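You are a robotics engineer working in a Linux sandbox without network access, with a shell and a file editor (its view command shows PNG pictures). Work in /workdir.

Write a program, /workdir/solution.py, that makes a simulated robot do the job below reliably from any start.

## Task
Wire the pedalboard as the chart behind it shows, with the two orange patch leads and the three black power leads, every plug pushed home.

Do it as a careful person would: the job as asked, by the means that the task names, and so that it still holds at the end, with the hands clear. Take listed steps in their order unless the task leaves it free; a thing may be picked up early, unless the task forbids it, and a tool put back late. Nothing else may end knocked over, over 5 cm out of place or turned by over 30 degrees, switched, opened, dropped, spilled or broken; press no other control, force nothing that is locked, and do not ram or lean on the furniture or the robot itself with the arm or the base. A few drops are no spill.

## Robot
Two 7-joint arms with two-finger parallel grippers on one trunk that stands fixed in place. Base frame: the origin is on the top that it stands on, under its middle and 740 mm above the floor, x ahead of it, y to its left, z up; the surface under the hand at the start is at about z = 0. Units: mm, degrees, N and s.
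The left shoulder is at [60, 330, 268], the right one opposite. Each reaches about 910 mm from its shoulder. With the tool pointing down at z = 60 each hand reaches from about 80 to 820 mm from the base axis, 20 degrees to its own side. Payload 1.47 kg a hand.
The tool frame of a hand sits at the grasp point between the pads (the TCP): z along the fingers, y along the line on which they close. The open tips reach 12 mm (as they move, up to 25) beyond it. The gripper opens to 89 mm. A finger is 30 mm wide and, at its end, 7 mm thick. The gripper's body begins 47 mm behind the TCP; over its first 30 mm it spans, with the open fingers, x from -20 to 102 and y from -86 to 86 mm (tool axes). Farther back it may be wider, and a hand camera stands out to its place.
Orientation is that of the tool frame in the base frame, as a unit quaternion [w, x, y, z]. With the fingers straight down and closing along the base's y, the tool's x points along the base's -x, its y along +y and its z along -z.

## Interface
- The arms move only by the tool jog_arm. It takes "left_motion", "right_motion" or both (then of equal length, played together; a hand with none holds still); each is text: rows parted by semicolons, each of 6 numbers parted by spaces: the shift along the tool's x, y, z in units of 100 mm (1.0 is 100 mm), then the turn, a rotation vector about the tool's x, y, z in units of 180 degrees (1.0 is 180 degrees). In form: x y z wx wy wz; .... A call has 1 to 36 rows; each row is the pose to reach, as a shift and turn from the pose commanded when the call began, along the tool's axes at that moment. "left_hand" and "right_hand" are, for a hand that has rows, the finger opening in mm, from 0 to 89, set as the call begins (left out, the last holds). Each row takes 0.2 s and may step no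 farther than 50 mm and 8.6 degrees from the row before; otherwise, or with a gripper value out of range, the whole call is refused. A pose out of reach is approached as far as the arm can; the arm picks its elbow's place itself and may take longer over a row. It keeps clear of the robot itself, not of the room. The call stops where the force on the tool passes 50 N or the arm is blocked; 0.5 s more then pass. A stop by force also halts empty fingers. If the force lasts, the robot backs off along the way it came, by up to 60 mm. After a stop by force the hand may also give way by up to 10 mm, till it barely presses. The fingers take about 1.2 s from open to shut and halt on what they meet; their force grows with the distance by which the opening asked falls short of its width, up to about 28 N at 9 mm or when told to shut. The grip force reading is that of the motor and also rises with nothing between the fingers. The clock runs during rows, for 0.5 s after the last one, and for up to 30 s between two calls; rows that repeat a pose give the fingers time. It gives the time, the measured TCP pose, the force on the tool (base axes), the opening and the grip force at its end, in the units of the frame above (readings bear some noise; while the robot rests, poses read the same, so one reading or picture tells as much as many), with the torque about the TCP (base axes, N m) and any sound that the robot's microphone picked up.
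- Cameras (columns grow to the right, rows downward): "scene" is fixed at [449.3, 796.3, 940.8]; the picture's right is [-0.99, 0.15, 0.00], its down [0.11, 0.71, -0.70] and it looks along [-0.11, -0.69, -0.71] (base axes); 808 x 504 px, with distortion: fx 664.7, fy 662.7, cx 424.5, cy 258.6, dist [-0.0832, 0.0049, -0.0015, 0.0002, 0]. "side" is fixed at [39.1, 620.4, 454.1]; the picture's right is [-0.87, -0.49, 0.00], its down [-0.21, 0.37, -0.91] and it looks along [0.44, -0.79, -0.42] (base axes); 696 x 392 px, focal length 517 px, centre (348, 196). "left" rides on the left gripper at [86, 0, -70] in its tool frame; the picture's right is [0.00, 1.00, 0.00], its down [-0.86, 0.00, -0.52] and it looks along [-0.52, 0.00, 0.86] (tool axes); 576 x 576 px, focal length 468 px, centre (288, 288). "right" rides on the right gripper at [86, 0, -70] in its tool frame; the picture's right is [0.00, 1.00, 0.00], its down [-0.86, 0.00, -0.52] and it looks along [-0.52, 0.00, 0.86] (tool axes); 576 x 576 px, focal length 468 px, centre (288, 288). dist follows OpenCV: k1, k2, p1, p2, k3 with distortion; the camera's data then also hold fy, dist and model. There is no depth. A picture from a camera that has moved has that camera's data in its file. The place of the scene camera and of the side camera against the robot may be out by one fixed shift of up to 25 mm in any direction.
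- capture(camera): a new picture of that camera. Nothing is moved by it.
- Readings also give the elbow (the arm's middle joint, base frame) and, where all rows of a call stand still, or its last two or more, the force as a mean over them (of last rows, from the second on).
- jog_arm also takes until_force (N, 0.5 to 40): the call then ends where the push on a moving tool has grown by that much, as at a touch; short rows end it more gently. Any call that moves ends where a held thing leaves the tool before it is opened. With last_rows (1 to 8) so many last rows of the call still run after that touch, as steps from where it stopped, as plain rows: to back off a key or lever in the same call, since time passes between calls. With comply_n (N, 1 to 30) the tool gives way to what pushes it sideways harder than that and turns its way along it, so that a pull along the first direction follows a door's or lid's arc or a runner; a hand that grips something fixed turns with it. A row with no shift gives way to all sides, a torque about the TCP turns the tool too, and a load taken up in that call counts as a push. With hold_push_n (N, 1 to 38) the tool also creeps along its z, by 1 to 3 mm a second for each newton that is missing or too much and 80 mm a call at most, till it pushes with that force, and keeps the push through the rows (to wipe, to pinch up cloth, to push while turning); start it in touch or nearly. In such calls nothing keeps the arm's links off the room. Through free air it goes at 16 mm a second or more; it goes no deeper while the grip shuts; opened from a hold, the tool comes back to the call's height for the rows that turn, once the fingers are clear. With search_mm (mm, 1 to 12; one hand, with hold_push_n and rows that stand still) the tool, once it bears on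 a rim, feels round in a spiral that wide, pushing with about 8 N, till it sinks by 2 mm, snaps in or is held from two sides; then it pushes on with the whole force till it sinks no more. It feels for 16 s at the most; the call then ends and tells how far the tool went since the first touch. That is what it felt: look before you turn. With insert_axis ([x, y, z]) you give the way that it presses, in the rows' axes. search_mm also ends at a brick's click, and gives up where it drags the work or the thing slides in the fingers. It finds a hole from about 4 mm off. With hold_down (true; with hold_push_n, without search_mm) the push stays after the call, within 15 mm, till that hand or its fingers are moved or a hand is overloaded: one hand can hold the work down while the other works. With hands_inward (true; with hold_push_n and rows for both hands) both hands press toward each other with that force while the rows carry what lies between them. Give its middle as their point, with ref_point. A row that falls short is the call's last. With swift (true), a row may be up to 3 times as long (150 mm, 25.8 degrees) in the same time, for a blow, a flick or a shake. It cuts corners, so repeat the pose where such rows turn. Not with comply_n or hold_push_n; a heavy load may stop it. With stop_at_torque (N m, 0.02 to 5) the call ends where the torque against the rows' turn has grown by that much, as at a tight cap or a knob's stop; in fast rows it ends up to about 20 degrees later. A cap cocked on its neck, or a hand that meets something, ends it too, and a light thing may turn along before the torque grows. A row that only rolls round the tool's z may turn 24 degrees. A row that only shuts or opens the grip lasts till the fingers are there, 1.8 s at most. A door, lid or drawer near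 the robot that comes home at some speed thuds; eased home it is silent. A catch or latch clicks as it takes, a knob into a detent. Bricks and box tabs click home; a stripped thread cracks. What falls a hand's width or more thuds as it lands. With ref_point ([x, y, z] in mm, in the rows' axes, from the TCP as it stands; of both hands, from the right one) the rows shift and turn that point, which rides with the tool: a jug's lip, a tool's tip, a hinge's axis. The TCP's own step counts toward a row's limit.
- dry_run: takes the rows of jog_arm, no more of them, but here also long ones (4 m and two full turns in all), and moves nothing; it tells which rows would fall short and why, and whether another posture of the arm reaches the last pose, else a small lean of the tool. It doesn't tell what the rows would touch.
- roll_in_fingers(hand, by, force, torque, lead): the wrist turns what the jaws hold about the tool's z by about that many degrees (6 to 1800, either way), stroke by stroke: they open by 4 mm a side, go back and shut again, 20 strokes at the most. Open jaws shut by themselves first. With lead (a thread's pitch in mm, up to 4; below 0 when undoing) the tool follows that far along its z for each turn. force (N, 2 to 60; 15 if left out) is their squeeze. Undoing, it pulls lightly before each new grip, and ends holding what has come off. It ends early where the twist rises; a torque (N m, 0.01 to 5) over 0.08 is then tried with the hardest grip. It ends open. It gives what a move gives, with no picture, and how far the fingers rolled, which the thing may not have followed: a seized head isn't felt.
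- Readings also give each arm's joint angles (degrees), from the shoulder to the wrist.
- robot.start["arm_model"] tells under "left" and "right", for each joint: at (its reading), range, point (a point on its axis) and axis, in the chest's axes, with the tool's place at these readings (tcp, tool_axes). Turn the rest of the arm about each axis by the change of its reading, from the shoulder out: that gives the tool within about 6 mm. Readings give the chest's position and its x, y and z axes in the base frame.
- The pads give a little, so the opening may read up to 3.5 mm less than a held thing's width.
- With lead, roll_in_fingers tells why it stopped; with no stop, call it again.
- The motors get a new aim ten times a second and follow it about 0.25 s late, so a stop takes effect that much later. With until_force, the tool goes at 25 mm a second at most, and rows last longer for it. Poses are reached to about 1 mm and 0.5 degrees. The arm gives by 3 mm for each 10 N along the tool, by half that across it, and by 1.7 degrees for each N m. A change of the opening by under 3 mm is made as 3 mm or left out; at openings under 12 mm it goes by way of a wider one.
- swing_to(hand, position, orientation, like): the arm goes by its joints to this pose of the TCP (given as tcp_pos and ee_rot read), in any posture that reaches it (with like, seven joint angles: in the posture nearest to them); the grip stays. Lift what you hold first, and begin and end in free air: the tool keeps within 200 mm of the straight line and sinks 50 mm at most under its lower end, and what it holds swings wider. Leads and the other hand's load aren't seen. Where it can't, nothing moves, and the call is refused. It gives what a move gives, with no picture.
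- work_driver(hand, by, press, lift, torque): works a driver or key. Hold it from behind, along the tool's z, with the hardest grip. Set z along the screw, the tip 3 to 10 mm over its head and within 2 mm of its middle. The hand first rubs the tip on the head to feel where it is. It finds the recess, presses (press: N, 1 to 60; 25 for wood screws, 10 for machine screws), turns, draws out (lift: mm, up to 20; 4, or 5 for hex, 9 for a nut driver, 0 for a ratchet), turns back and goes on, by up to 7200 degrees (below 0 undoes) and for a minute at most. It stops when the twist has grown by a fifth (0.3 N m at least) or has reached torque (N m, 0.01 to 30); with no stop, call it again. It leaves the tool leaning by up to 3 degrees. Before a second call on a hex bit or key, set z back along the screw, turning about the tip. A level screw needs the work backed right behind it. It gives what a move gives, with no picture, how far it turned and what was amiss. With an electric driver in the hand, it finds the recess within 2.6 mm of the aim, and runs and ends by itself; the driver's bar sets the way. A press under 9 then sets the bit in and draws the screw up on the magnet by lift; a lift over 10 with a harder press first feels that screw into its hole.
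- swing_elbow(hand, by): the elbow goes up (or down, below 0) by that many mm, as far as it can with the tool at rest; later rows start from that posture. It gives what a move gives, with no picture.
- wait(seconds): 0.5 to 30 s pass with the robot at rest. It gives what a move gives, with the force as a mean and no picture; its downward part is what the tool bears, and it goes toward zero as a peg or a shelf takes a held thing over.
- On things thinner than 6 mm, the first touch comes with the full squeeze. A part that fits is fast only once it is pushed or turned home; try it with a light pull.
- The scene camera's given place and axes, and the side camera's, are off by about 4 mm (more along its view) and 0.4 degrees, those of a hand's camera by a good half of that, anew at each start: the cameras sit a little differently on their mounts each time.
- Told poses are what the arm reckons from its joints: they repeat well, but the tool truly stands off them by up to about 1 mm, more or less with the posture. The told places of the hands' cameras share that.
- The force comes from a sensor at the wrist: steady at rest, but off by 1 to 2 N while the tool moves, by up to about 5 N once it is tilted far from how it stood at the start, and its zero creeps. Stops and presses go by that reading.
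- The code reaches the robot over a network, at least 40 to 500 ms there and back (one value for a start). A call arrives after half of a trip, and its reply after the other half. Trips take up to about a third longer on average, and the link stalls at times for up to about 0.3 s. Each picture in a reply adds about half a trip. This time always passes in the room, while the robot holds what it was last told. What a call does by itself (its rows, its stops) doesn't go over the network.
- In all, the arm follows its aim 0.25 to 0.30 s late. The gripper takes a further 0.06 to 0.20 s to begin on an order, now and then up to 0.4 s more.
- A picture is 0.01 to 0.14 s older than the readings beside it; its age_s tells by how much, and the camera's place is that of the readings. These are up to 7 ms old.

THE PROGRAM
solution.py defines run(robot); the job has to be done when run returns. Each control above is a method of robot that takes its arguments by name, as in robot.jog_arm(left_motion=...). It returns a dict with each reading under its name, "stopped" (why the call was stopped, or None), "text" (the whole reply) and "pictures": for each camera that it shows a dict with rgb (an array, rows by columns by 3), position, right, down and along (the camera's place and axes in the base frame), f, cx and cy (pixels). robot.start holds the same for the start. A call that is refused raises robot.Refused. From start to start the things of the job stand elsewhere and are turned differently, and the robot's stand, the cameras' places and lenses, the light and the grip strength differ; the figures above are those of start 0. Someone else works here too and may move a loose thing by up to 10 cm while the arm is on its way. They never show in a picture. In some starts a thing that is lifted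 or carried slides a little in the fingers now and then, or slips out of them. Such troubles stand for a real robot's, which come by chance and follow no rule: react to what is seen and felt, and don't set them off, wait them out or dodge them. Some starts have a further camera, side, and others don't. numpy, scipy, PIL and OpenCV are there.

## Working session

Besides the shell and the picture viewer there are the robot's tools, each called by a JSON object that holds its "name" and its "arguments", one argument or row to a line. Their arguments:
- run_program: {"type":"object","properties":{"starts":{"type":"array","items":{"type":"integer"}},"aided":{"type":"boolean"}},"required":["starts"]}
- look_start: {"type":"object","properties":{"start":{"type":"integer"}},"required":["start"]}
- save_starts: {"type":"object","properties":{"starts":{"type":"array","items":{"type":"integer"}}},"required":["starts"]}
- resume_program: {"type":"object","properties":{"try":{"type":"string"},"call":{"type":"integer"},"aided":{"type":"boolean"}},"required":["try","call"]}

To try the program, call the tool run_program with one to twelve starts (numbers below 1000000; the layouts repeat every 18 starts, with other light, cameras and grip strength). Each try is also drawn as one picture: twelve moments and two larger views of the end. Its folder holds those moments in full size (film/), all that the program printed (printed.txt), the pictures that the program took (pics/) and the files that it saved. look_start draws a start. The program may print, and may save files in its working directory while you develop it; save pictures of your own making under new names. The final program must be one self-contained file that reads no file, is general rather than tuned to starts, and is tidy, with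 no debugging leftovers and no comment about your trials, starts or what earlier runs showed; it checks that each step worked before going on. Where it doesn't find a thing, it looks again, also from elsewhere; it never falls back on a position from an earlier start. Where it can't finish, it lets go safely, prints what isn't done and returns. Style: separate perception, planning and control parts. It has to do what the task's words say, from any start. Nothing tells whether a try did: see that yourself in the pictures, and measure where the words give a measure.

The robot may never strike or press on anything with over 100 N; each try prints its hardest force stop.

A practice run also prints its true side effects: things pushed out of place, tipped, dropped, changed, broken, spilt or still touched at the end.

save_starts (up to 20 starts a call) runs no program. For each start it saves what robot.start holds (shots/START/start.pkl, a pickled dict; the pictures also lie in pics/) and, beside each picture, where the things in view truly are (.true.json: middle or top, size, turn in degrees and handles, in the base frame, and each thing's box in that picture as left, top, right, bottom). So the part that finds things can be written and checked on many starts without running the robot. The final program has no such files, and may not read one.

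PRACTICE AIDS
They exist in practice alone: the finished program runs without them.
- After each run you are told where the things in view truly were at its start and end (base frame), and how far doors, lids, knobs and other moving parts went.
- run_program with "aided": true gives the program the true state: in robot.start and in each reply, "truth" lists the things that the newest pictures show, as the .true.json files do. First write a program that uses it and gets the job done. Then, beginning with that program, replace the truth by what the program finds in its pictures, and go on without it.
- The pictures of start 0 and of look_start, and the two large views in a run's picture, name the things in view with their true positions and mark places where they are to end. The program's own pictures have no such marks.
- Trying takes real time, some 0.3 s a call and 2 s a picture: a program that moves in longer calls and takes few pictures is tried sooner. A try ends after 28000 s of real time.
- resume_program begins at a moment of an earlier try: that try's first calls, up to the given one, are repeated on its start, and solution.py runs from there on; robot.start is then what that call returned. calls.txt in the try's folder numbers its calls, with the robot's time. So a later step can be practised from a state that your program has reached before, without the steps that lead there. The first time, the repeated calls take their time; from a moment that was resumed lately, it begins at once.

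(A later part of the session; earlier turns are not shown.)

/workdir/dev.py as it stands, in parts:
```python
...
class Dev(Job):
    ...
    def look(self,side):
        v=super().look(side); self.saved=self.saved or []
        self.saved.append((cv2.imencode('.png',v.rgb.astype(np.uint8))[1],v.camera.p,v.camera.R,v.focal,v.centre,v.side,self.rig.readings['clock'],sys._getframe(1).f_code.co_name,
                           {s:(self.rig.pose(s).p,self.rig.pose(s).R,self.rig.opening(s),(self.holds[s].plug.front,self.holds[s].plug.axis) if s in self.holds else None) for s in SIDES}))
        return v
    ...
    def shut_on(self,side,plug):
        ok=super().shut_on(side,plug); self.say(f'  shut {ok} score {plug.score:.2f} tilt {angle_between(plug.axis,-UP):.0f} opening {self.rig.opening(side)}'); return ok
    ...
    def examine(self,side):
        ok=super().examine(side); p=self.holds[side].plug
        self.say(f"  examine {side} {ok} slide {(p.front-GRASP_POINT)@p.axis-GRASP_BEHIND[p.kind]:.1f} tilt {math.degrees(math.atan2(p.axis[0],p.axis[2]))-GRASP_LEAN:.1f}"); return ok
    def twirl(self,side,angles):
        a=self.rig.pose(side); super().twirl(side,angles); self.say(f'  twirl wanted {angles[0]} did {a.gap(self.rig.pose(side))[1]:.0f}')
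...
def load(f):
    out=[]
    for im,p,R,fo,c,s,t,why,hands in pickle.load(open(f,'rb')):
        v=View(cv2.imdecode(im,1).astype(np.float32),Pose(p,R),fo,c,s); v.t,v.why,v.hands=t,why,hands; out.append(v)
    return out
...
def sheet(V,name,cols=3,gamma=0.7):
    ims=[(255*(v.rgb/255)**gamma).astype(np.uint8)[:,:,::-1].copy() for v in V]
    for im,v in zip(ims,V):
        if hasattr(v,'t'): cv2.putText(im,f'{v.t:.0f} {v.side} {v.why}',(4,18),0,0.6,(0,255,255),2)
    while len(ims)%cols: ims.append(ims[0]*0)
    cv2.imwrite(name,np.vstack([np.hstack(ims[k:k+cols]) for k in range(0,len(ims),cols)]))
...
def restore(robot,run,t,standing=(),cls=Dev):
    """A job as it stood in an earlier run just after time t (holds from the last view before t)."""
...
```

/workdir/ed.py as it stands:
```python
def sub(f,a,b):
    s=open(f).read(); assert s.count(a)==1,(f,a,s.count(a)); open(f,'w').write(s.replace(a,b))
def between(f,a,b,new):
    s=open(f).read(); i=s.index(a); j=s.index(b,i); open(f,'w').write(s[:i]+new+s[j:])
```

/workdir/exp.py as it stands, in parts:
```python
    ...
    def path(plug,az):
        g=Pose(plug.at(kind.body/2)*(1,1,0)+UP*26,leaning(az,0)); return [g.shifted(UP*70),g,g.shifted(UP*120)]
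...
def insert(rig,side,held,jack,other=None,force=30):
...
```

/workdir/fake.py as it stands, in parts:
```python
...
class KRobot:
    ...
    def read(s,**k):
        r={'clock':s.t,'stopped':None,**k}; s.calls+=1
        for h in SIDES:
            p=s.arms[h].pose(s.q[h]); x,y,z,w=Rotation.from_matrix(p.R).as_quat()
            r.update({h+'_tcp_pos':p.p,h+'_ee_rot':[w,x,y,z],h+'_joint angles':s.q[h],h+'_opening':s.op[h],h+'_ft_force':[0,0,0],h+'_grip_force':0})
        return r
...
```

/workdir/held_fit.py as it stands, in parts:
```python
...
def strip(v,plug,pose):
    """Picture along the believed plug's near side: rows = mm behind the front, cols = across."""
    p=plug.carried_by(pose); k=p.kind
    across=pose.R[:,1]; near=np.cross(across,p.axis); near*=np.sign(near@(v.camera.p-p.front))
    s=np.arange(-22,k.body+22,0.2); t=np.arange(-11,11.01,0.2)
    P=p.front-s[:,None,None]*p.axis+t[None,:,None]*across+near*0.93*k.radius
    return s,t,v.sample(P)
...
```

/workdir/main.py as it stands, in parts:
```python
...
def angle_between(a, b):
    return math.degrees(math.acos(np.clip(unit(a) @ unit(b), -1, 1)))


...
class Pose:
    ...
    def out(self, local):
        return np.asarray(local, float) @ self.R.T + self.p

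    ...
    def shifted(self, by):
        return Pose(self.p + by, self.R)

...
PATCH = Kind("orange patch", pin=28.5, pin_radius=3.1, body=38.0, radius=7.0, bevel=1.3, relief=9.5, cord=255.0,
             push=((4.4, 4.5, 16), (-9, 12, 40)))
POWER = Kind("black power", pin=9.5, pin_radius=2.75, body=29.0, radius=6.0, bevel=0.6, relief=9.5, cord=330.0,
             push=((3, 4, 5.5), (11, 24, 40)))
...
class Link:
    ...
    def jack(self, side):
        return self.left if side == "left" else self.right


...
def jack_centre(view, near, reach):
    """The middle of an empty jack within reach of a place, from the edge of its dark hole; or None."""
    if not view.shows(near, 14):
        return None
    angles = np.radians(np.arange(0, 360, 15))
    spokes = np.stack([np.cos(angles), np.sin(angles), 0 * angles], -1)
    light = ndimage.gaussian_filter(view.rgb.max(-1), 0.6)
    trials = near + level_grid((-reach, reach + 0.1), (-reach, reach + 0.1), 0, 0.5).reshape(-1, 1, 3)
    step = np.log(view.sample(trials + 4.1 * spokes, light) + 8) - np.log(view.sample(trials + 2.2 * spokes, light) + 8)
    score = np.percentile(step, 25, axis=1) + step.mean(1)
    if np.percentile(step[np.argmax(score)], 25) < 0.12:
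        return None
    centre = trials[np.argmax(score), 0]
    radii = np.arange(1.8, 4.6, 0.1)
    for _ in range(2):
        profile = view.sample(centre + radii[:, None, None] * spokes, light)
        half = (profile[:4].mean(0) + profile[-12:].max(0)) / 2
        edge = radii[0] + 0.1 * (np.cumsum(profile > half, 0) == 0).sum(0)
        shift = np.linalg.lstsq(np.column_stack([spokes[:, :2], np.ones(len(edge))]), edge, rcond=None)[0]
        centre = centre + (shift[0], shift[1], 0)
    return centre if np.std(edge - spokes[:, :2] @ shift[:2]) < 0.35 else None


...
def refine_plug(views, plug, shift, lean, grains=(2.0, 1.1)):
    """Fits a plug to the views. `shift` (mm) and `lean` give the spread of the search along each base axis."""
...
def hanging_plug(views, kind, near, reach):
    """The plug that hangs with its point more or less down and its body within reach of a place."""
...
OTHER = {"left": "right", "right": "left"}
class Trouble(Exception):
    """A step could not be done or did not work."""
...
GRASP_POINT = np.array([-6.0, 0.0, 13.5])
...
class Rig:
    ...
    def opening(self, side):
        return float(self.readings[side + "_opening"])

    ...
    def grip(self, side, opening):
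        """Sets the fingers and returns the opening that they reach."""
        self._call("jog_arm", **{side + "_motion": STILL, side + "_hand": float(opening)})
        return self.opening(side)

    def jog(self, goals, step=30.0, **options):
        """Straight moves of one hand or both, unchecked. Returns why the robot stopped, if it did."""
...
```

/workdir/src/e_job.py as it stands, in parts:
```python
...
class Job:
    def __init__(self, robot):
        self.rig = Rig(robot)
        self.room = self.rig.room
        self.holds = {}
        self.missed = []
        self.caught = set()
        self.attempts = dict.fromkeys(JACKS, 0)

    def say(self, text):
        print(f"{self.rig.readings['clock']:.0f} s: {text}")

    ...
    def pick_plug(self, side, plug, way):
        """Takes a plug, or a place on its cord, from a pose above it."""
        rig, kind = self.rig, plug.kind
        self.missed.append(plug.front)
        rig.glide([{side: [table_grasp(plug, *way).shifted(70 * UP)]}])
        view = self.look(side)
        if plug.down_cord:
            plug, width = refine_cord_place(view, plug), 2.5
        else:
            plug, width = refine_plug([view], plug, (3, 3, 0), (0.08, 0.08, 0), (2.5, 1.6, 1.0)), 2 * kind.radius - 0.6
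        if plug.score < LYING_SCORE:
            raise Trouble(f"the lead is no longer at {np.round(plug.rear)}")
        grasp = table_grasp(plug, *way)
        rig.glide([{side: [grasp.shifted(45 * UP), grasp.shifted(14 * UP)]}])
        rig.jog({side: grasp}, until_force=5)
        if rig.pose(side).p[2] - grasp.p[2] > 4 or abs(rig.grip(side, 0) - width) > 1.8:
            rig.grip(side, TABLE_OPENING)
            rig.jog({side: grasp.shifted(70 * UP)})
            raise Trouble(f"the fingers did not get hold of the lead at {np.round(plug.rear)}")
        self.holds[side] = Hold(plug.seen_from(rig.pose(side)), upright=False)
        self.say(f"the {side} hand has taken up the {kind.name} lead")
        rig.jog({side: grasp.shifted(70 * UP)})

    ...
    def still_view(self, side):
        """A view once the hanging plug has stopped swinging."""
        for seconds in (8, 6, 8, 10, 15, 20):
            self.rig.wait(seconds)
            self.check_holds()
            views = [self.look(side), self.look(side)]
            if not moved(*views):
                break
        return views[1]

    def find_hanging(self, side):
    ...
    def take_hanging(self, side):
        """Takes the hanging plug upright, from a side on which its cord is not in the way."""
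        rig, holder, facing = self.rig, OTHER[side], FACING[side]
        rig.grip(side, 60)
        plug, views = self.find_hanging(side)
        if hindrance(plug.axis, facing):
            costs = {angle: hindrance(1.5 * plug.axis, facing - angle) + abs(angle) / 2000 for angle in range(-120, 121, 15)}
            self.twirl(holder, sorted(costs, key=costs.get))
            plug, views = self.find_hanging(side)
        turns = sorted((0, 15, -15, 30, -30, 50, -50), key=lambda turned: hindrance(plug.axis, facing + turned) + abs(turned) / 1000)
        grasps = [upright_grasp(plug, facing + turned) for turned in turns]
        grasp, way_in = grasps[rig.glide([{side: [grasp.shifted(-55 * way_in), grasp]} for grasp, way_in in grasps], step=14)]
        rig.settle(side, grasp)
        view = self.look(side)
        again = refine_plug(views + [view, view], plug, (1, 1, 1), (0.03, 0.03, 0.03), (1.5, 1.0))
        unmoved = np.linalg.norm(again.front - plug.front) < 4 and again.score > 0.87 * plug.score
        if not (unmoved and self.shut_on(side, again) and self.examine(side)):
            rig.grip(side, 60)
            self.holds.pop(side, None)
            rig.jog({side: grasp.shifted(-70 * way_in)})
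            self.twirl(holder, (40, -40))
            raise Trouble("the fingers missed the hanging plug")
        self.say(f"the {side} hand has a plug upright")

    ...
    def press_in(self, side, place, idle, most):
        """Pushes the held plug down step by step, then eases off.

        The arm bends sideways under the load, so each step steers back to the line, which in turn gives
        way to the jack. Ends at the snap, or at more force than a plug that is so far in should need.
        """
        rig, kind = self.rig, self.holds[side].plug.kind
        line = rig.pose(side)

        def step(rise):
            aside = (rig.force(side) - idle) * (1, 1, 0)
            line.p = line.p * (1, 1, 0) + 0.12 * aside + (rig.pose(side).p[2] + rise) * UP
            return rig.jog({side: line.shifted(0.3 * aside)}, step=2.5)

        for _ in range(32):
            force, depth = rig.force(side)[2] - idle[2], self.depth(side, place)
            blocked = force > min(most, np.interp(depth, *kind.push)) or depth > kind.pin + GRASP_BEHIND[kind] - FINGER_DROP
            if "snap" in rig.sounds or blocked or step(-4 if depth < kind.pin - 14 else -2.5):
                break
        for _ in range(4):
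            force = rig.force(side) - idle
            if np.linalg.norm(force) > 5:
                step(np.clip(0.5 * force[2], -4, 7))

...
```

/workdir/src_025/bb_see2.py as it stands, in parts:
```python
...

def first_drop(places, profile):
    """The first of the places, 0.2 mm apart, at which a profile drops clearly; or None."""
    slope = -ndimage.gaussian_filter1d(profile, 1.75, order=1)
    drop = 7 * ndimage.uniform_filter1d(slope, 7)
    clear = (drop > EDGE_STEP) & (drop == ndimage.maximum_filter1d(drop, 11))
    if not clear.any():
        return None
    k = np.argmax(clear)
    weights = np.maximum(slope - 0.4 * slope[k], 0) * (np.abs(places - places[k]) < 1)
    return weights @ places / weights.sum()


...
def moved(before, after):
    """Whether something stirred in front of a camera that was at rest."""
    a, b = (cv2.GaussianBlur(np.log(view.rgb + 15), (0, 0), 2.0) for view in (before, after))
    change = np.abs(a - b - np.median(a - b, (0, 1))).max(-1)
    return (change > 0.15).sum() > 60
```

{"name": "run_program", "arguments": {
  "starts": [36,39,40,44,45,48]
}}

```text
start 36: the program ran to its end; ended at 1028 s after 546 calls; force stops 0; side effects: none; picture: runs/033_start36/film.png
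truly, at the start (base frame, mm): orange patch lead middle [279.0, -302.0, 12.0]; orange patch plug middle [184.0, -269.0, 7.0], turned -93.0 degrees; orange patch plug middle [182.0, -305.0, 7.0], turned -93.0 degrees; orange patch lead middle [379.0, -369.0, 3.0]; orange patch plug middle [279.0, -358.0, 7.0], turned -86.0 degrees; orange patch plug middle [281.0, -394.0, 7.0], turned -86.0 degrees; black power lead middle [287.0, 89.0, 3.0]; black power plug middle [186.0, 58.0, 6.0], turned -62.0 degrees; black power plug middle [201.0, 25.0, 6.0], turned -67.0 degrees; black power lead middle [362.0, 99.0, 4.0]; black power plug middle [287.0, 175.0, 6.0], turned -122.0 degrees; black power plug middle [252.0, 121.0, 6.0], turned -106.0 degrees; black power lead middle [472.0, 202.0, 3.0]; black power plug middle [370.0, 231.0, 6.0], turned -96.0 degrees; black power plug middle [366.0, 195.0, 6.0], turned -96.0 degrees; wiring chart middle [638.0, -206.0, 133.0], turned -90.0 degrees
truly, at the end (base frame, mm): orange patch lead middle [426.0, -69.0, 105.0]; orange patch plug middle [398.0, -52.0, 72.0], turned 164.0 degrees; orange patch plug middle [398.0, -100.0, 72.0], turned 82.0 degrees; orange patch lead middle [355.0, -192.0, 132.0]; orange patch plug middle [398.0, -208.0, 72.0], turned 31.0 degrees; orange patch plug middle [398.0, -160.0, 72.0], turned -176.0 degrees; black power lead middle [387.0, -146.0, 134.0]; black power plug middle [398.0, -238.0, 78.0], turned 32.0 degrees; black power plug middle [467.0, -85.0, 90.0], turned -121.0 degrees; black power lead middle [472.0, -84.0, 102.0]; black power plug middle [398.0, -22.0, 78.0], turned 166.0 degrees; black power plug middle [467.0, -175.0, 89.0], turned 9.0 degrees; black power lead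 middle [387.0, -144.0, 100.0]; black power plug middle [467.0, -130.0, 88.0], turned 31.0 degrees; black power plug middle [398.0, -130.0, 78.0], turned -115.0 degrees; white shipping box lid flap middle [370.0, 317.0, 2.0], turned to 0.0 degrees (shut 90.0, open 0.0)
truly, parts that move: white shipping box lid flap turns from 90 (shut) to 0 (open) degrees: 0 at the start, 0 to 0 on the way, 0 at the end

start 39: the program ran to its end; ended at 933 s after 541 calls; force stops 0; side effects: none; picture: runs/033_start39/film.png
truly, at the start (base frame, mm): orange patch lead middle [252.0, -238.0, 3.0]; orange patch plug middle [169.0, -177.0, 7.0], turned -106.0 degrees; orange patch plug middle [160.0, -212.0, 7.0], turned -106.0 degrees; orange patch lead middle [438.0, -382.0, 3.0]; orange patch plug middle [337.0, -394.0, 7.0], turned -73.0 degrees; orange patch plug middle [348.0, -428.0, 7.0], turned -73.0 degrees; black power lead middle [354.0, 117.0, 3.0]; black power plug middle [249.0, 136.0, 6.0], turned -90.0 degrees; black power plug middle [249.0, 100.0, 6.0], turned -90.0 degrees; black power lead middle [525.0, 227.0, 3.0]; black power plug middle [419.0, 226.0, 6.0], turned -80.0 degrees; black power plug middle [425.0, 191.0, 6.0], turned -80.0 degrees; black power lead middle [295.0, 200.0, 3.0]; black power plug middle [224.0, 280.0, 6.0], turned -129.0 degrees; black power plug middle [202.0, 252.0, 6.0], turned -129.0 degrees; wiring chart middle [635.0, -131.0, 133.0], turned -93.0 degrees
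truly, at the end (base frame, mm): orange patch lead middle [360.0, -29.0, 119.0]; orange patch plug middle [398.0, -50.0, 72.0], turned -13.0 degrees; orange patch plug middle [398.0, -2.0, 72.0], turned 167.0 degrees; orange patch lead middle [354.0, -142.0, 131.0]; orange patch plug middle [398.0, -158.0, 73.0], turned 30.0 degrees; orange patch plug middle [398.0, -110.0, 73.0], turned -174.0 degrees; black power lead middle [387.0, -99.0, 129.0]; black power plug middle [398.0, -188.0, 79.0], turned 34.0 degrees; black power plug middle [467.0, -35.0, 89.0], turned -124.0 degrees; black power lead middle [387.0, -66.0, 130.0]; black power plug middle [467.0, -125.0, 89.0], turned 33.0 degrees; black power plug middle [398.0, 28.0, 80.0], turned -122.0 degrees; black power lead middle [392.0, -105.0, 94.0]; black power plug middle [466.0, -80.0, 89.0], turned 33.0 degrees; black power plug middle [398.0, -80.0, 78.0], turned -111.0 degrees; white shipping box lid flap middle [370.0, 367.0, 2.0], turned to 0.0 degrees (shut 90.0, open 0.0)
truly, parts that move: white shipping box lid flap turns from 90 (shut) to 0 (open) degrees: 0 at the start, 0 to 0 on the way, 0 at the end

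start 40: the program ran to its end; ended at 959 s after 606 calls; force stops 0; side effects: none; picture: runs/033_start40/film.png
truly, at the start (base frame, mm): orange patch lead middle [286.0, -316.0, 3.0]; orange patch plug middle [210.0, -249.0, 7.0], turned -121.0 degrees; orange patch plug middle [192.0, -280.0, 7.0], turned -121.0 degrees; orange patch lead middle [350.0, -381.0, 3.0]; orange patch plug middle [249.0, -382.0, 7.0], turned -79.0 degrees; orange patch plug middle [256.0, -417.0, 7.0], turned -79.0 degrees; black power lead middle [292.0, 103.0, 3.0]; black power plug middle [201.0, 135.0, 6.0], turned -120.0 degrees; black power plug middle [183.0, 104.0, 6.0], turned -120.0 degrees; black power lead middle [412.0, 205.0, 3.0]; black power plug middle [306.0, 221.0, 6.0], turned -89.0 degrees; black power plug middle [307.0, 185.0, 6.0], turned -89.0 degrees; black power lead middle [310.0, 245.0, 3.0]; black power plug middle [219.0, 278.0, 6.0], turned -120.0 degrees; black power plug middle [202.0, 247.0, 6.0], turned -120.0 degrees; wiring chart middle [640.0, -55.0, 133.0], turned -89.0 degrees
truly, at the end (base frame, mm): orange patch lead middle [354.0, -31.0, 125.0]; orange patch plug middle [398.0, -50.0, 72.0], turned 35.0 degrees; orange patch plug middle [398.0, -2.0, 73.0], turned -176.0 degrees; orange patch lead middle [355.0, -139.0, 130.0]; orange patch plug middle [398.0, -158.0, 72.0], turned 24.0 degrees; orange patch plug middle [398.0, -110.0, 73.0], turned -170.0 degrees; black power lead middle [392.0, -97.0, 101.0]; black power plug middle [467.0, -80.0, 88.0], turned 67.0 degrees; black power plug middle [398.0, -79.0, 80.0], turned -77.0 degrees; black power lead middle [387.0, -67.0, 131.0]; black power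 plug middle [467.0, -125.0, 88.0], turned 32.0 degrees; black power plug middle [398.0, 28.0, 78.0], turned -127.0 degrees; black power lead middle [405.0, -116.0, 129.0]; black power plug middle [398.0, -188.0, 79.0], turned 52.0 degrees; black power plug middle [467.0, -35.0, 88.0], turned -76.0 degrees; white shipping box lid flap middle [370.0, 367.0, 2.0], turned to 0.0 degrees (shut 90.0, open 0.0)
truly, parts that move: white shipping box lid flap turns from 90 (shut) to 0 (open) degrees: 0 at the start, 0 to 0 on the way, 0 at the end

start 44: the program ran to its end; ended at 1022 s after 578 calls; force stops 0; side effects: none; picture: runs/033_start44/film.png
truly, at the start (base frame, mm): orange patch lead middle [276.0, -247.0, 3.0]; orange patch plug middle [192.0, -193.0, 7.0], turned -93.0 degrees; orange patch plug middle [190.0, -229.0, 7.0], turned -93.0 degrees; orange patch lead middle [301.0, -327.0, 3.0]; orange patch plug middle [203.0, -301.0, 7.0], turned -95.0 degrees; orange patch plug middle [200.0, -337.0, 7.0], turned -95.0 degrees; black power lead middle [291.0, 94.0, 5.0]; black power plug middle [218.0, 55.0, 6.0], turned -88.0 degrees; black power plug middle [219.0, 19.0, 6.0], turned -88.0 degrees; black power lead middle [372.0, 168.0, 3.0]; black power plug middle [271.0, 201.0, 6.0], turned -101.0 degrees; black power plug middle [266.0, 166.0, 6.0], turned -99.0 degrees; black power lead middle [298.0, 195.0, 3.0]; black power plug middle [205.0, 241.0, 6.0], turned -105.0 degrees; black power plug middle [189.0, 208.0, 6.0], turned -105.0 degrees; wiring chart middle [634.0, -117.0, 133.0], turned -90.0 degrees
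truly, at the end (base frame, mm): orange patch lead middle [368.0, -32.0, 118.0]; orange patch plug middle [398.0, -50.0, 73.0], turned -62.0 degrees; orange patch plug middle [398.0, -2.0, 73.0], turned 179.0 degrees; orange patch lead middle [354.0, -137.0, 123.0]; orange patch plug middle [398.0, -158.0, 72.0], turned 29.0 degrees; orange patch plug middle [398.0, -110.0, 72.0], turned -173.0 degrees; black power lead middle [471.0, -62.0, 106.0]; black power plug middle [467.0, -80.0, 90.0], turned -170.0 degrees; black power plug middle [399.0, -80.0, 79.0], turned 40.0 degrees; black power lead middle [386.0, -67.0, 130.0]; black power plug middle [467.0, -125.0, 89.0], turned 37.0 degrees; black power plug middle [398.0, 28.0, 79.0], turned -135.0 degrees; black power lead middle [390.0, -95.0, 126.0]; black power plug middle [398.0, -188.0, 78.0], turned 30.0 degrees; black power plug middle [467.0, -35.0, 89.0], turned -119.0 degrees; white shipping box lid flap middle [370.0, 367.0, 2.0], turned to 0.0 degrees (shut 90.0, open 0.0)
truly, parts that move: white shipping box lid flap turns from 90 (shut) to 0 (open) degrees: 0 at the start, 0 to 0 on the way, 0 at the end

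start 45: the program ran to its end; ended at 902 s after 538 calls; force stops 0; side effects: none; picture: runs/033_start45/film.png
truly, at the start (base frame, mm): orange patch lead middle [259.0, -369.0, 4.0]; orange patch plug middle [177.0, -311.0, 7.0], turned -102.0 degrees; orange patch plug middle [170.0, -346.0, 7.0], turned -102.0 degrees; orange patch lead middle [350.0, -561.0, 3.0]; orange patch plug middle [264.0, -508.0, 7.0], turned -112.0 degrees; orange patch plug middle [251.0, -541.0, 7.0], turned -112.0 degrees; black power lead middle [422.0, 62.0, 3.0]; black power plug middle [315.0, 56.0, 6.0], turned -78.0 degrees; black power plug middle [323.0, 21.0, 6.0], turned -78.0 degrees; black power lead middle [282.0, 80.0, 3.0]; black power plug middle [179.0, 53.0, 6.0], turned -66.0 degrees; black power plug middle [194.0, 20.0, 6.0], turned -66.0 degrees; black power lead middle [266.0, 246.0, 4.0]; black power plug middle [164.0, 210.0, 6.0], turned -57.0 degrees; black power plug middle [184.0, 180.0, 6.0], turned -57.0 degrees; wiring chart middle [586.0, -166.0, 133.0], turned -90.0 degrees
truly, at the end (base frame, mm): orange patch lead middle [377.0, -142.0, 121.0]; orange patch plug middle [348.0, -102.0, 74.0], turned -178.0 degrees; orange patch plug middle [348.0, -150.0, 73.0], turned -36.0 degrees; orange patch lead middle [306.0, -241.0, 139.0]; orange patch plug middle [348.0, -258.0, 72.0], turned 33.0 degrees; orange patch plug middle [348.0, -210.0, 72.0], turned -178.0 degrees; black power lead middle [425.0, -132.0, 106.0]; black power plug middle [348.0, -71.0, 79.0], turned 179.0 degrees; black power plug middle [417.0, -225.0, 88.0], turned 7.0 degrees; black power lead middle [336.0, -196.0, 101.0]; black power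 plug middle [417.0, -180.0, 88.0], turned 31.0 degrees; black power plug middle [348.0, -180.0, 79.0], turned -122.0 degrees; black power lead middle [338.0, -194.0, 135.0]; black power plug middle [348.0, -287.0, 79.0], turned 27.0 degrees; black power plug middle [417.0, -135.0, 88.0], turned -153.0 degrees; white shipping box lid flap middle [320.0, 267.0, 2.0], turned to -0.0 degrees (shut 90.0, open 0.0)
truly, parts that move: white shipping box lid flap turns from 90 (shut) to 0 (open) degrees: -0 at the start, -0 to -0 on the way, -0 at the end

start 48: the program ran to its end; ended at 1114 s after 644 calls; force stops 0; side effects: none; picture: runs/033_start48/film.png
truly, at the start (base frame, mm): orange patch lead middle [274.0, -265.0, 3.0]; orange patch plug middle [172.0, -262.0, 7.0], turned -75.0 degrees; orange patch plug middle [181.0, -296.0, 7.0], turned -75.0 degrees; orange patch lead middle [440.0, -404.0, 3.0]; orange patch plug middle [339.0, -410.0, 7.0], turned -77.0 degrees; orange patch plug middle [347.0, -445.0, 7.0], turned -77.0 degrees; black power lead middle [494.0, 86.0, 22.0]; black power plug middle [420.0, 158.0, 6.0], turned -121.0 degrees; black power plug middle [401.0, 127.0, 6.0], turned -120.0 degrees; black power lead middle [347.0, 173.0, 3.0]; black power plug middle [245.0, 145.0, 6.0], turned -65.0 degrees; black power plug middle [260.0, 112.0, 6.0], turned -65.0 degrees; black power lead middle [275.0, 253.0, 3.0]; black power plug middle [172.0, 226.0, 6.0], turned -66.0 degrees; black power plug middle [186.0, 193.0, 6.0], turned -66.0 degrees; wiring chart middle [638.0, -65.0, 133.0], turned -88.0 degrees
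truly, at the end (base frame, mm): orange patch lead middle [438.0, -44.0, 129.0]; orange patch plug middle [398.0, -2.0, 73.0], turned -156.0 degrees; orange patch plug middle [398.0, -50.0, 72.0], turned -10.0 degrees; orange patch lead middle [354.0, -136.0, 127.0]; orange patch plug middle [398.0, -158.0, 72.0], turned 41.0 degrees; orange patch plug middle [398.0, -110.0, 72.0], turned 177.0 degrees; black power lead middle [384.0, -58.0, 138.0]; black power plug middle [467.0, -125.0, 90.0], turned 84.0 degrees; black power plug middle [398.0, 28.0, 79.0], turned -108.0 degrees; black power lead middle [389.0, -100.0, 99.0]; black power plug middle [466.0, -80.0, 89.0], turned 33.0 degrees; black power plug middle [398.0, -80.0, 78.0], turned -102.0 degrees; black power lead middle [388.0, -95.0, 130.0]; black power plug middle [398.0, -188.0, 78.0], turned 31.0 degrees; black power plug middle [467.0, -35.0, 88.0], turned -141.0 degrees; white shipping box lid flap middle [370.0, 367.0, 2.0], turned to 0.0 degrees (shut 90.0, open 0.0)
truly, parts that move: white shipping box lid flap turns from 90 (shut) to 0 (open) degrees: 0 at the start, 0 to 0 on the way, 0 at the end
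```

```bash
cd /workdir; for d in runs/033_start*; do echo "== $d"; grep -v '^_' $d/printed.txt | grep -v -E 'examine .* True|hanging off|shut True|has a plug|has taken up| lying |  close |twirl wanted|is plugged|board is at|press .* True' | cut -c1-200 | uniq | head -20; grep 'press .* True' $d/printed.txt | python3 -c "
import sys,re
print('peak/miss z:',' '.join(f\"{l.split()[3][0]}{max(int(x) for x in re.findall(r':(-?\d+)',l.split('True')[1]))}/{l.split()[-1].strip('[]') or l.split()[-2]}\" for l in sys.stdin))"; done
```

```text
== runs/033_start36
standing 10
peak/miss z: r15/-1.4 l15/-2. r17/-0.7 l21/-1. r17/-1.6 l21/-0.9 l15/0.9 r17/-0.6 r9/0. l21/-0.7
== runs/033_start39
standing 10
peak/miss z: r15/-0.2 l21/-0.9 r9/0.6 l14/-0.7 r10/-0.6 l20/-1.7 l22/-0.6 r14/-0.5 r12/-0.3 l8/1.
== runs/033_start40
639 s: the fingers missed the hanging plug
standing 10
peak/miss z: r13/-1.5 l11/-1.1 r10/0.1 l12/1. r9/-0.9 l12/-0.9 l21/-0.5 r18/0. r11/-0.6 l22/-1.1
== runs/033_start44
619 s:     draw_away/plug_in: stopped in row 2 (right hand): the force on the tool changed by as much as was asked; the  heard None
623 s:     draw_away/plug_in: stopped in row 2 (right hand): the force on the tool changed by as much as was asked; the  heard None
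627 s:     draw_away/plug_in: stopped in row 1 (right hand): the force on the tool changed by as much as was asked; the  heard None
standing 10
peak/miss z: r10/-1.6 l23/-2.2 r15/0.7 l19/-0.6 r22/-0.4 l18/-0.9 l20/0.2 r15/-0.6 r10/0.8 l13/-0.4
== runs/033_start45
standing 10
peak/miss z: r16/-1.3 l10/-1.8 r14/0. l17/-1.1 r11/-0.3 l12/-0.3 l14/-0.9 r12/-0.2 r13/-1. l14/-0.7
== runs/033_start48
848 s: the fingers missed the hanging plug
878 s: the fingers missed the hanging plug
909 s: the fingers missed the hanging plug
978 s: the fingers missed the hanging plug
1008 s: the fingers missed the hanging plug
standing 10
peak/miss z: r11/-1.3 l13/-2. r18/-0.2 l22/-0.8 r11/-2. l22/-1. l20/-1.4 r17/-1. r14/-0.1 l10/-0.9
```

```bash
cd /workdir; grep -E '^(7[89][0-9]|8[0-9][0-9]|9[0-9][0-9]|10[0-5][0-9]) s' runs/033_start48/printed.txt | cut -c1-120; grep -B6 -A4 'fingers missed' runs/033_start40/printed.txt | cut -c1-120; python3 - <<'E'
from dev import *
V=load('runs/033_start48/views.pkl')
S=[v for v in V if v.why=='take_hanging' and v.t>800]
sheet(S,'tmp_a.png',cols=4); a=cv2.imread('tmp_a.png'); cv2.imwrite('tmp_a.png',cv2.resize(a,None,fx=0.75,fy=0.75,interpolation=cv2.INTER_AREA))
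E
```

```text
783 s:   lying 390,133:0.63 409,164:0.59
792 s:   close [388.7 133.6   6. ] moved 1.8 score 0.61 way (-18, False)
798 s: the left hand has taken up the black power lead
835 s:   hanging off [ 1.  -7.6  2.4] tilt 4 score 0.66
848 s:   twirl wanted 40 did 40
848 s: the fingers missed the hanging plug
865 s:   hanging off [ 3.6 -5.7  2.6] tilt 5 score 0.66
878 s:   twirl wanted 40 did 40
878 s: the fingers missed the hanging plug
896 s:   hanging off [ 8.6 -0.7  2.3] tilt 6 score 0.64
909 s:   twirl wanted 40 did 40
909 s: the fingers missed the hanging plug
926 s:   hanging off [6.9 5.8 2.6] tilt 6 score 0.62
935 s:   shut True score 0.56 tilt 6 opening 11.6
935 s:   examine right True slide 1.0 tilt 0.6
935 s: the right hand has a plug upright
964 s:   hanging off [-2.  -7.3 -0.1] tilt 6 score 0.69
978 s:   twirl wanted 40 did 40
978 s: the fingers missed the hanging plug
995 s:   hanging off [ -3.9 -13.3  -3. ] tilt 6 score 0.69
1008 s:   twirl wanted 40 did 40
1008 s: the fingers missed the hanging plug
1026 s:   hanging off [12.4 -8.1 -4.3] tilt 9 score 0.67
1035 s:   shut True score 0.70 tilt 9 opening 11.6
1035 s:   examine left True slide -0.9 tilt -0.5
1035 s: the left hand has a plug upright
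1042 s:   examine left True slide -0.9 tilt -0.5
1042 s:   examine right True slide 0.9 tilt 0.6
1047 s:   examine right True slide 1.0 tilt 0.6
572 s:   close [189.1 255.    6. ] moved 1.3 score 0.48 way (30, False)
576 s: the left hand has taken up the black power lead
610 s:   hanging off [17.7 13.1  3.6] tilt 14 score 0.70
613 s:   twirl wanted -30 did 31
628 s:   hanging off [19.1 12.9  3.5] tilt 14 score 0.72
639 s:   twirl wanted 40 did 40
639 s: the fingers missed the hanging plug
654 s:   hanging off [21.2 13.1  3.4] tilt 13 score 0.68
658 s:   twirl wanted -45 did 45
673 s:   hanging off [19.4 13.1  4.2] tilt 14 score 0.67
681 s:   shut True score 0.69 tilt 13 opening 11.5
```

View /workdir/tmp_a.png

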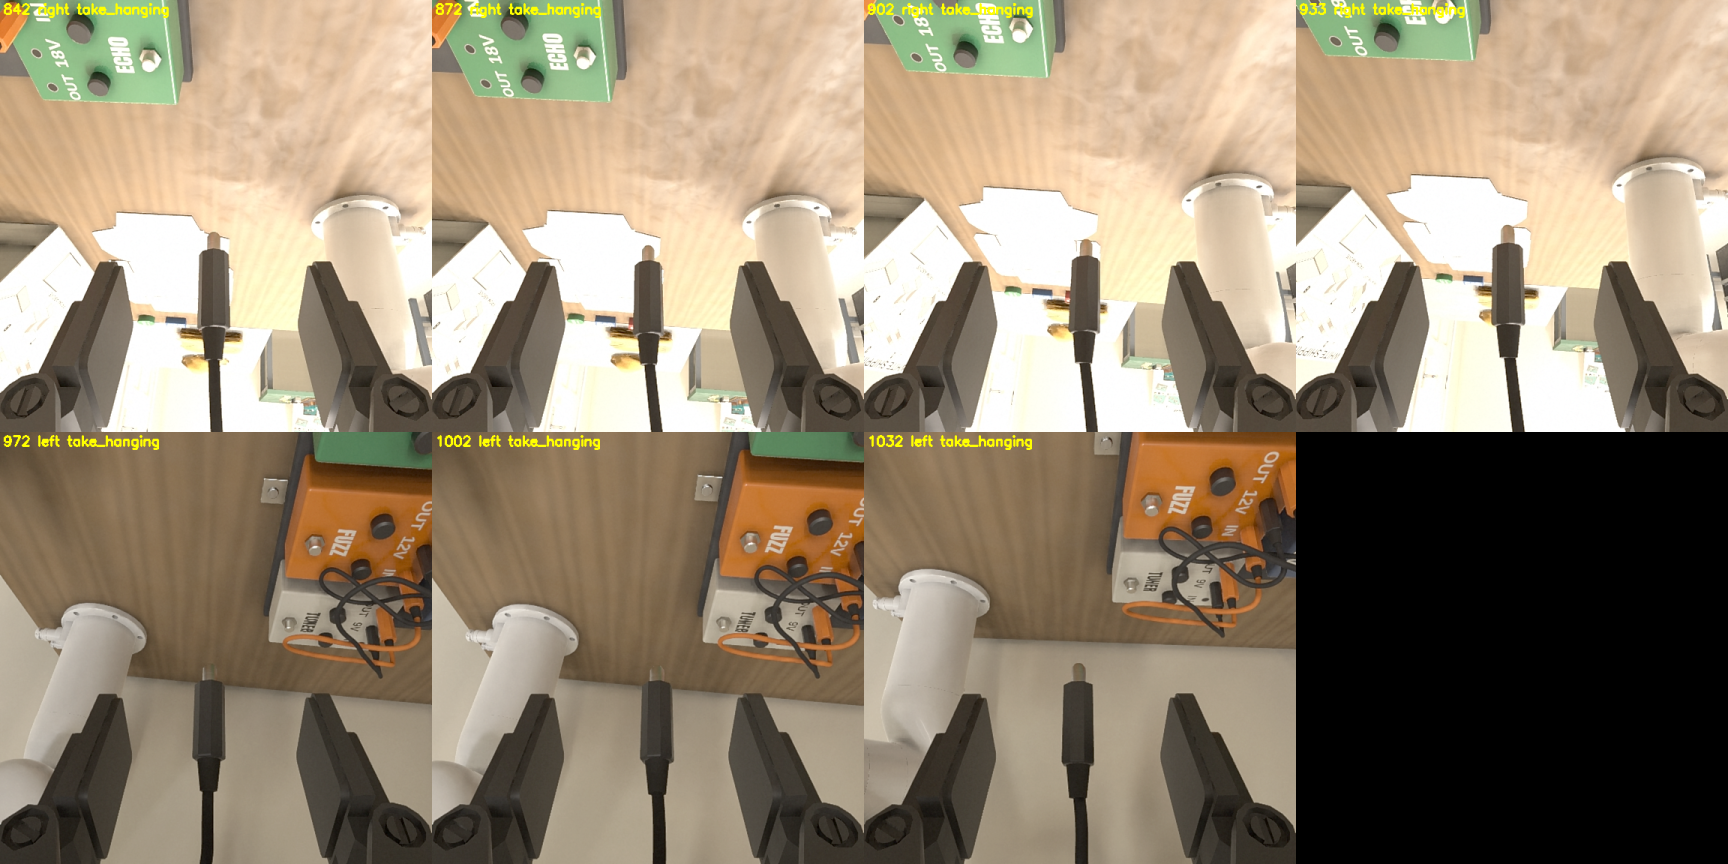

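```bash
cd /workdir; cat > take_test.py <<'E'
from dev import *
import glob
def cases(run):
    V=load(f'runs/{run}/views.pkl')
    for i,v in enumerate(V):
        if v.why=='take_hanging':
            far=V[i-3:i]; h=v.hands[OTHER[v.side]]; kind=PATCH if h[2]>12.8 else POWER
            near=Pose(*v.hands[v.side][:2]).out(GRASP_POINT)
            plug=hanging_plug(far,kind,near+np.array([0,0,-12.]),27)
            again=refine_plug(far+[v,v],plug,(1,1,1),(0.03,0.03,0.03),(1.5,1.0))
            pose=Pose(*v.hands[v.side][:2])
            alone=refine_plug([v],plug,(1.5,1.5,0.3),(0.01,0.01,0.01),(2.0,1.0))
            stills=sum(1 for w in V[max(0,i-15):i] if w.why=='still_view' and w.t>far[0].t-45 and w.side==v.side)
            ex=V[i+1].why=='examine'
            print(run,f'{v.t:.0f}',v.side[0],'taken' if ex else 'MISS ',f'far {plug.score:.2f} again {again.score:.2f} ratio {again.score/plug.score:.2f} moved {np.linalg.norm(again.front-plug.front):.1f} turn {angle_between(again.axis,plug.axis):.1f} | alone {alone.score:.2f} shift',(alone.front-plug.front)@pose.R,'stills',stills,flush=True)
for r in sys.argv[1:]: cases(r)
E
python3 take_test.py 033_start48 | tail -9 & python3 take_test.py 033_start40 > t40.txt; wait; sed -n 5,9p t40.txt
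```

```text
033_start48 654 r taken far 0.65 again 0.68 ratio 1.04 moved 0.3 turn 0.3 | alone 0.74 shift [-2.9 -0.5  3.4] stills 2
033_start48 694 l taken far 0.73 again 0.73 ratio 1.01 moved 0.9 turn 0.7 | alone 0.79 shift [-3.3  0.1  2.8] stills 2
033_start48 842 r MISS  far 0.66 again 0.55 ratio 0.82 moved 1.0 turn 0.8 | alone 0.74 shift [-1.9 -2.1 -0.2] stills 4
033_start48 872 r MISS  far 0.66 again 0.56 ratio 0.85 moved 0.3 turn 0.9 | alone 0.70 shift [-10.8  -0.6   4.3] stills 6
033_start48 902 r MISS  far 0.64 again 0.47 ratio 0.73 moved 0.9 turn 1.6 | alone 0.69 shift [-7.6  2.2  4.4] stills 4
033_start48 933 r taken far 0.62 again 0.56 ratio 0.91 moved 1.0 turn 1.2 | alone 0.71 shift [-0.1 -2.1  1.8] stills 4
033_start48 972 l MISS  far 0.69 again 0.50 ratio 0.73 moved 0.4 turn 1.5 | alone 0.69 shift [-1.6 -2.7  2.1] stills 2
033_start48 1002 l MISS  far 0.69 again 0.44 ratio 0.65 moved 0.8 turn 2.3 | alone 0.70 shift [-2.9  3.1  1.4] stills 4
033_start48 1032 l taken far 0.67 again 0.70 ratio 1.06 moved 0.3 turn 0.4 | alone 0.80 shift [-2.3 -0.2  2. ] stills 4
033_start40 450 l taken far 0.66 again 0.65 ratio 0.98 moved 1.2 turn 2.1 | alone 0.73 shift [-4.4  1.1  4.4] stills 2
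033_start40 486 r taken far 0.59 again 0.62 ratio 1.05 moved 1.7 turn 0.7 | alone 0.73 shift [-7.5  0.2  8.3] stills 2
033_start40 634 r MISS  far 0.72 again 0.49 ratio 0.68 moved 0.9 turn 0.5 | alone 0.75 shift [ 2.5 -1.6 -0.5] stills 6
033_start40 679 r taken far 0.67 again 0.69 ratio 1.04 moved 0.3 turn 1.2 | alone 0.75 shift [-1.5  0.1  1.2] stills 4
033_start40 732 l taken far 0.68 again 0.70 ratio 1.03 moved 0.3 turn 0.7 | alone 0.75 shift [0.5 0.1 0.6] stills 4
```

```bash
cd /workdir; python3 - <<'E'
from ed import *
f='src/e_job.py'
sub(f,'''        for _ in range(4):
            force = rig.force(side) - idle
''','''        for _ in range(2):
            if "snap" in rig.sounds and rig.force(side)[2] - idle[2] < 24:
                step(-2.5)
        for _ in range(4):
            force = rig.force(side) - idle
''')
sub(f,'''way to the jack. Ends at the snap, or at more force than a plug that is so far in should need.''',
'''way to the jack. Ends just past the snap, or at more force than a plug that is so far in should need.''')
sub(f,'''            views = [self.look(side), self.look(side)]
            if not moved(*views):
                break
        return views[1]
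''','''            first, second, third = (self.look(side) for _ in range(3))
            if not (moved(first, second) or moved(first, third)):
                break
        return third
''')
between(f,'''        view = self.look(side)
        again = refine_plug(views''','''        self.say(f"the {side} hand has a plug upright")''','''        again = confirmed(plug, views, self.look(side)) or confirmed(plug, views, self.still_view(side))
        if not (again and self.shut_on(side, again) and self.examine(side)):
            rig.grip(side, 60)
            self.holds.pop(side, None)
            rig.jog({side: grasp.shifted(-70 * way_in)})
            self.failed_takes += 1
            if self.failed_takes % 2 == 0:
                self.twirl(holder, (40, -40))
            raise Trouble("the fingers missed the hanging plug")
        self.failed_takes = 0
''')
sub(f,'''        self.caught = set()
''','''        self.failed_takes = 0
        self.caught = set()
''')
sub('src/bb_see2.py','''def first_drop(''','''def confirmed(plug, views, close):
    """A hanging plug fitted anew with a view from close by, or None if it no longer hangs as it did."""
    again = refine_plug(views + [close, close], plug, (1, 1, 1), (0.03, 0.03, 0.03), (1.5, 1.0))
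    return again if np.linalg.norm(again.front - plug.front) < 4 and again.score > 0.85 * plug.score else None


def first_drop(''')
E
sh build.sh; cat > solution.py <<'E'
import sys; sys.path.insert(0,'/workdir')
from dev import *
import json
def run(robot):
    cfg=json.load(open('/workdir/exp.json'))
    job=restore(robot,cfg['run'],cfg['t'],cfg['standing']); rig=job.rig; side='right'; job.holds.pop(side,None)
    start=rig.pose(side); V=[]; f0=rig.force(side)
    def see(tag,cams=('right','left')):
        print(tag,'at',rig.pose(side).p-start.p,'F',rig.force(side)-f0,'open',rig.opening(side),str(rig.readings.get('stopped'))[:20],rig.sounds)
        for c in cams: v=rig.look(c); v.t,v.why=len(V),tag; V.append(v)
    def go(d,f=6,R=None): return rig.jog({side:Pose(start.p+np.array(d,float),start.R if R is None else R@start.R)},until_force=f)
    exec(open('/workdir/exp_step.py').read())
    sheet(V,'/workdir/tmp_a.png',cols=cfg.get('cols',3))
E
cat > exp_step.py <<'E'
see('held')
rig.grip(side,21); see('opened',('right',))
go((0,-30,48)); see('up')
go((0,0,20)); rig.grip(side,50); see('wide',('right',))
E
cat > exp.json <<'E'
{"run":"029_start32","t":575,"standing":["TUNER OUT","FUZZ IN","supply 12V","FUZZ 12V","FUZZ OUT"]}
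E
```

```text
(no output)
```

{"name": "resume_program", "arguments": {
  "try": "029_start32",
  "call": 321
}}

```text
start 32: the program ran to its end; ended at 591 s after 10 calls; force stops 1, the hardest at 50 N; side effects: pb patch0 b is still touched; picture: runs/034_start32/film.png
truly, at the start (base frame, mm): orange patch lead middle [495.0, -344.0, 3.0]; orange patch plug middle [405.0, -298.0, 7.0], turned -107.0 degrees; orange patch plug middle [394.0, -333.0, 7.0], turned -107.0 degrees; orange patch lead middle [273.0, -357.0, 3.0]; orange patch plug middle [193.0, -296.0, 7.0], turned -117.0 degrees; orange patch plug middle [176.0, -328.0, 7.0], turned -117.0 degrees; black power lead middle [250.0, 81.0, 3.0]; black power plug middle [171.0, 92.0, 6.0], turned -126.0 degrees; black power plug middle [150.0, 64.0, 6.0], turned -126.0 degrees; black power lead middle [379.0, 203.0, 3.0]; black power plug middle [273.0, 215.0, 6.0], turned -87.0 degrees; black power plug middle [275.0, 179.0, 6.0], turned -87.0 degrees; black power lead middle [279.0, 305.0, 3.0]; black power plug middle [173.0, 292.0, 6.0], turned -73.0 degrees; black power plug middle [183.0, 258.0, 6.0], turned -73.0 degrees; wiring chart middle [625.0, -117.0, 133.0], turned -91.0 degrees
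truly, at the end (base frame, mm): orange patch lead middle [349.0, -8.0, 190.0]; orange patch plug middle [398.0, -50.0, 72.0], turned 33.0 degrees; orange patch plug middle [354.0, 67.0, 187.0], turned -176.0 degrees; orange patch lead middle [356.0, -139.0, 138.0]; orange patch plug middle [398.0, -158.0, 72.0], turned 34.0 degrees; orange patch plug middle [398.0, -110.0, 72.0], turned -176.0 degrees; black power lead middle [471.0, -70.0, 99.0]; black power plug middle [467.0, -80.0, 88.0], turned -169.0 degrees; black power plug middle [398.0, -81.0, 79.0], turned 38.0 degrees; black power lead middle [379.0, 203.0, 3.0]; black power plug middle [273.0, 215.0, 6.0], turned -87.0 degrees; black power plug middle [275.0, 179.0, 6.0], turned -87.0 degrees; black power lead middle [279.0, 305.0, 3.0]; black power plug middle [173.0, 292.0, 6.0], turned -73.0 degrees; black power plug middle [183.0, 258.0, 6.0], turned -73.0 degrees; wiring chart middle [625.0, -117.0, 133.0], turned -91.0 degrees
truly, parts that move: white shipping box lid flap turns from 90 (shut) to 0 (open) degrees: 0 at the start, 0 to 0 on the way, 0 at the end
held at [0. 0. 0.] F [0. 0. 0.] open 14.0 None set()
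opened at [-0.2  0.  -0.3] F [-2.1 -0.2 -0.5] open 20.4 None set()
587 s:     go/<module>: stopped in row 2 (right hand): the force on the tool changed by as much as was asked; the  heard None
up at [ -1.  -14.9  23.3] F [-2.3  1.7 -3.5] open 20.4 stopped in row 2 (ri set()
wide at [ 0.6  0.2 20.6] F [-1.7 -0.2 -0.7] open 49.6 None set()
```

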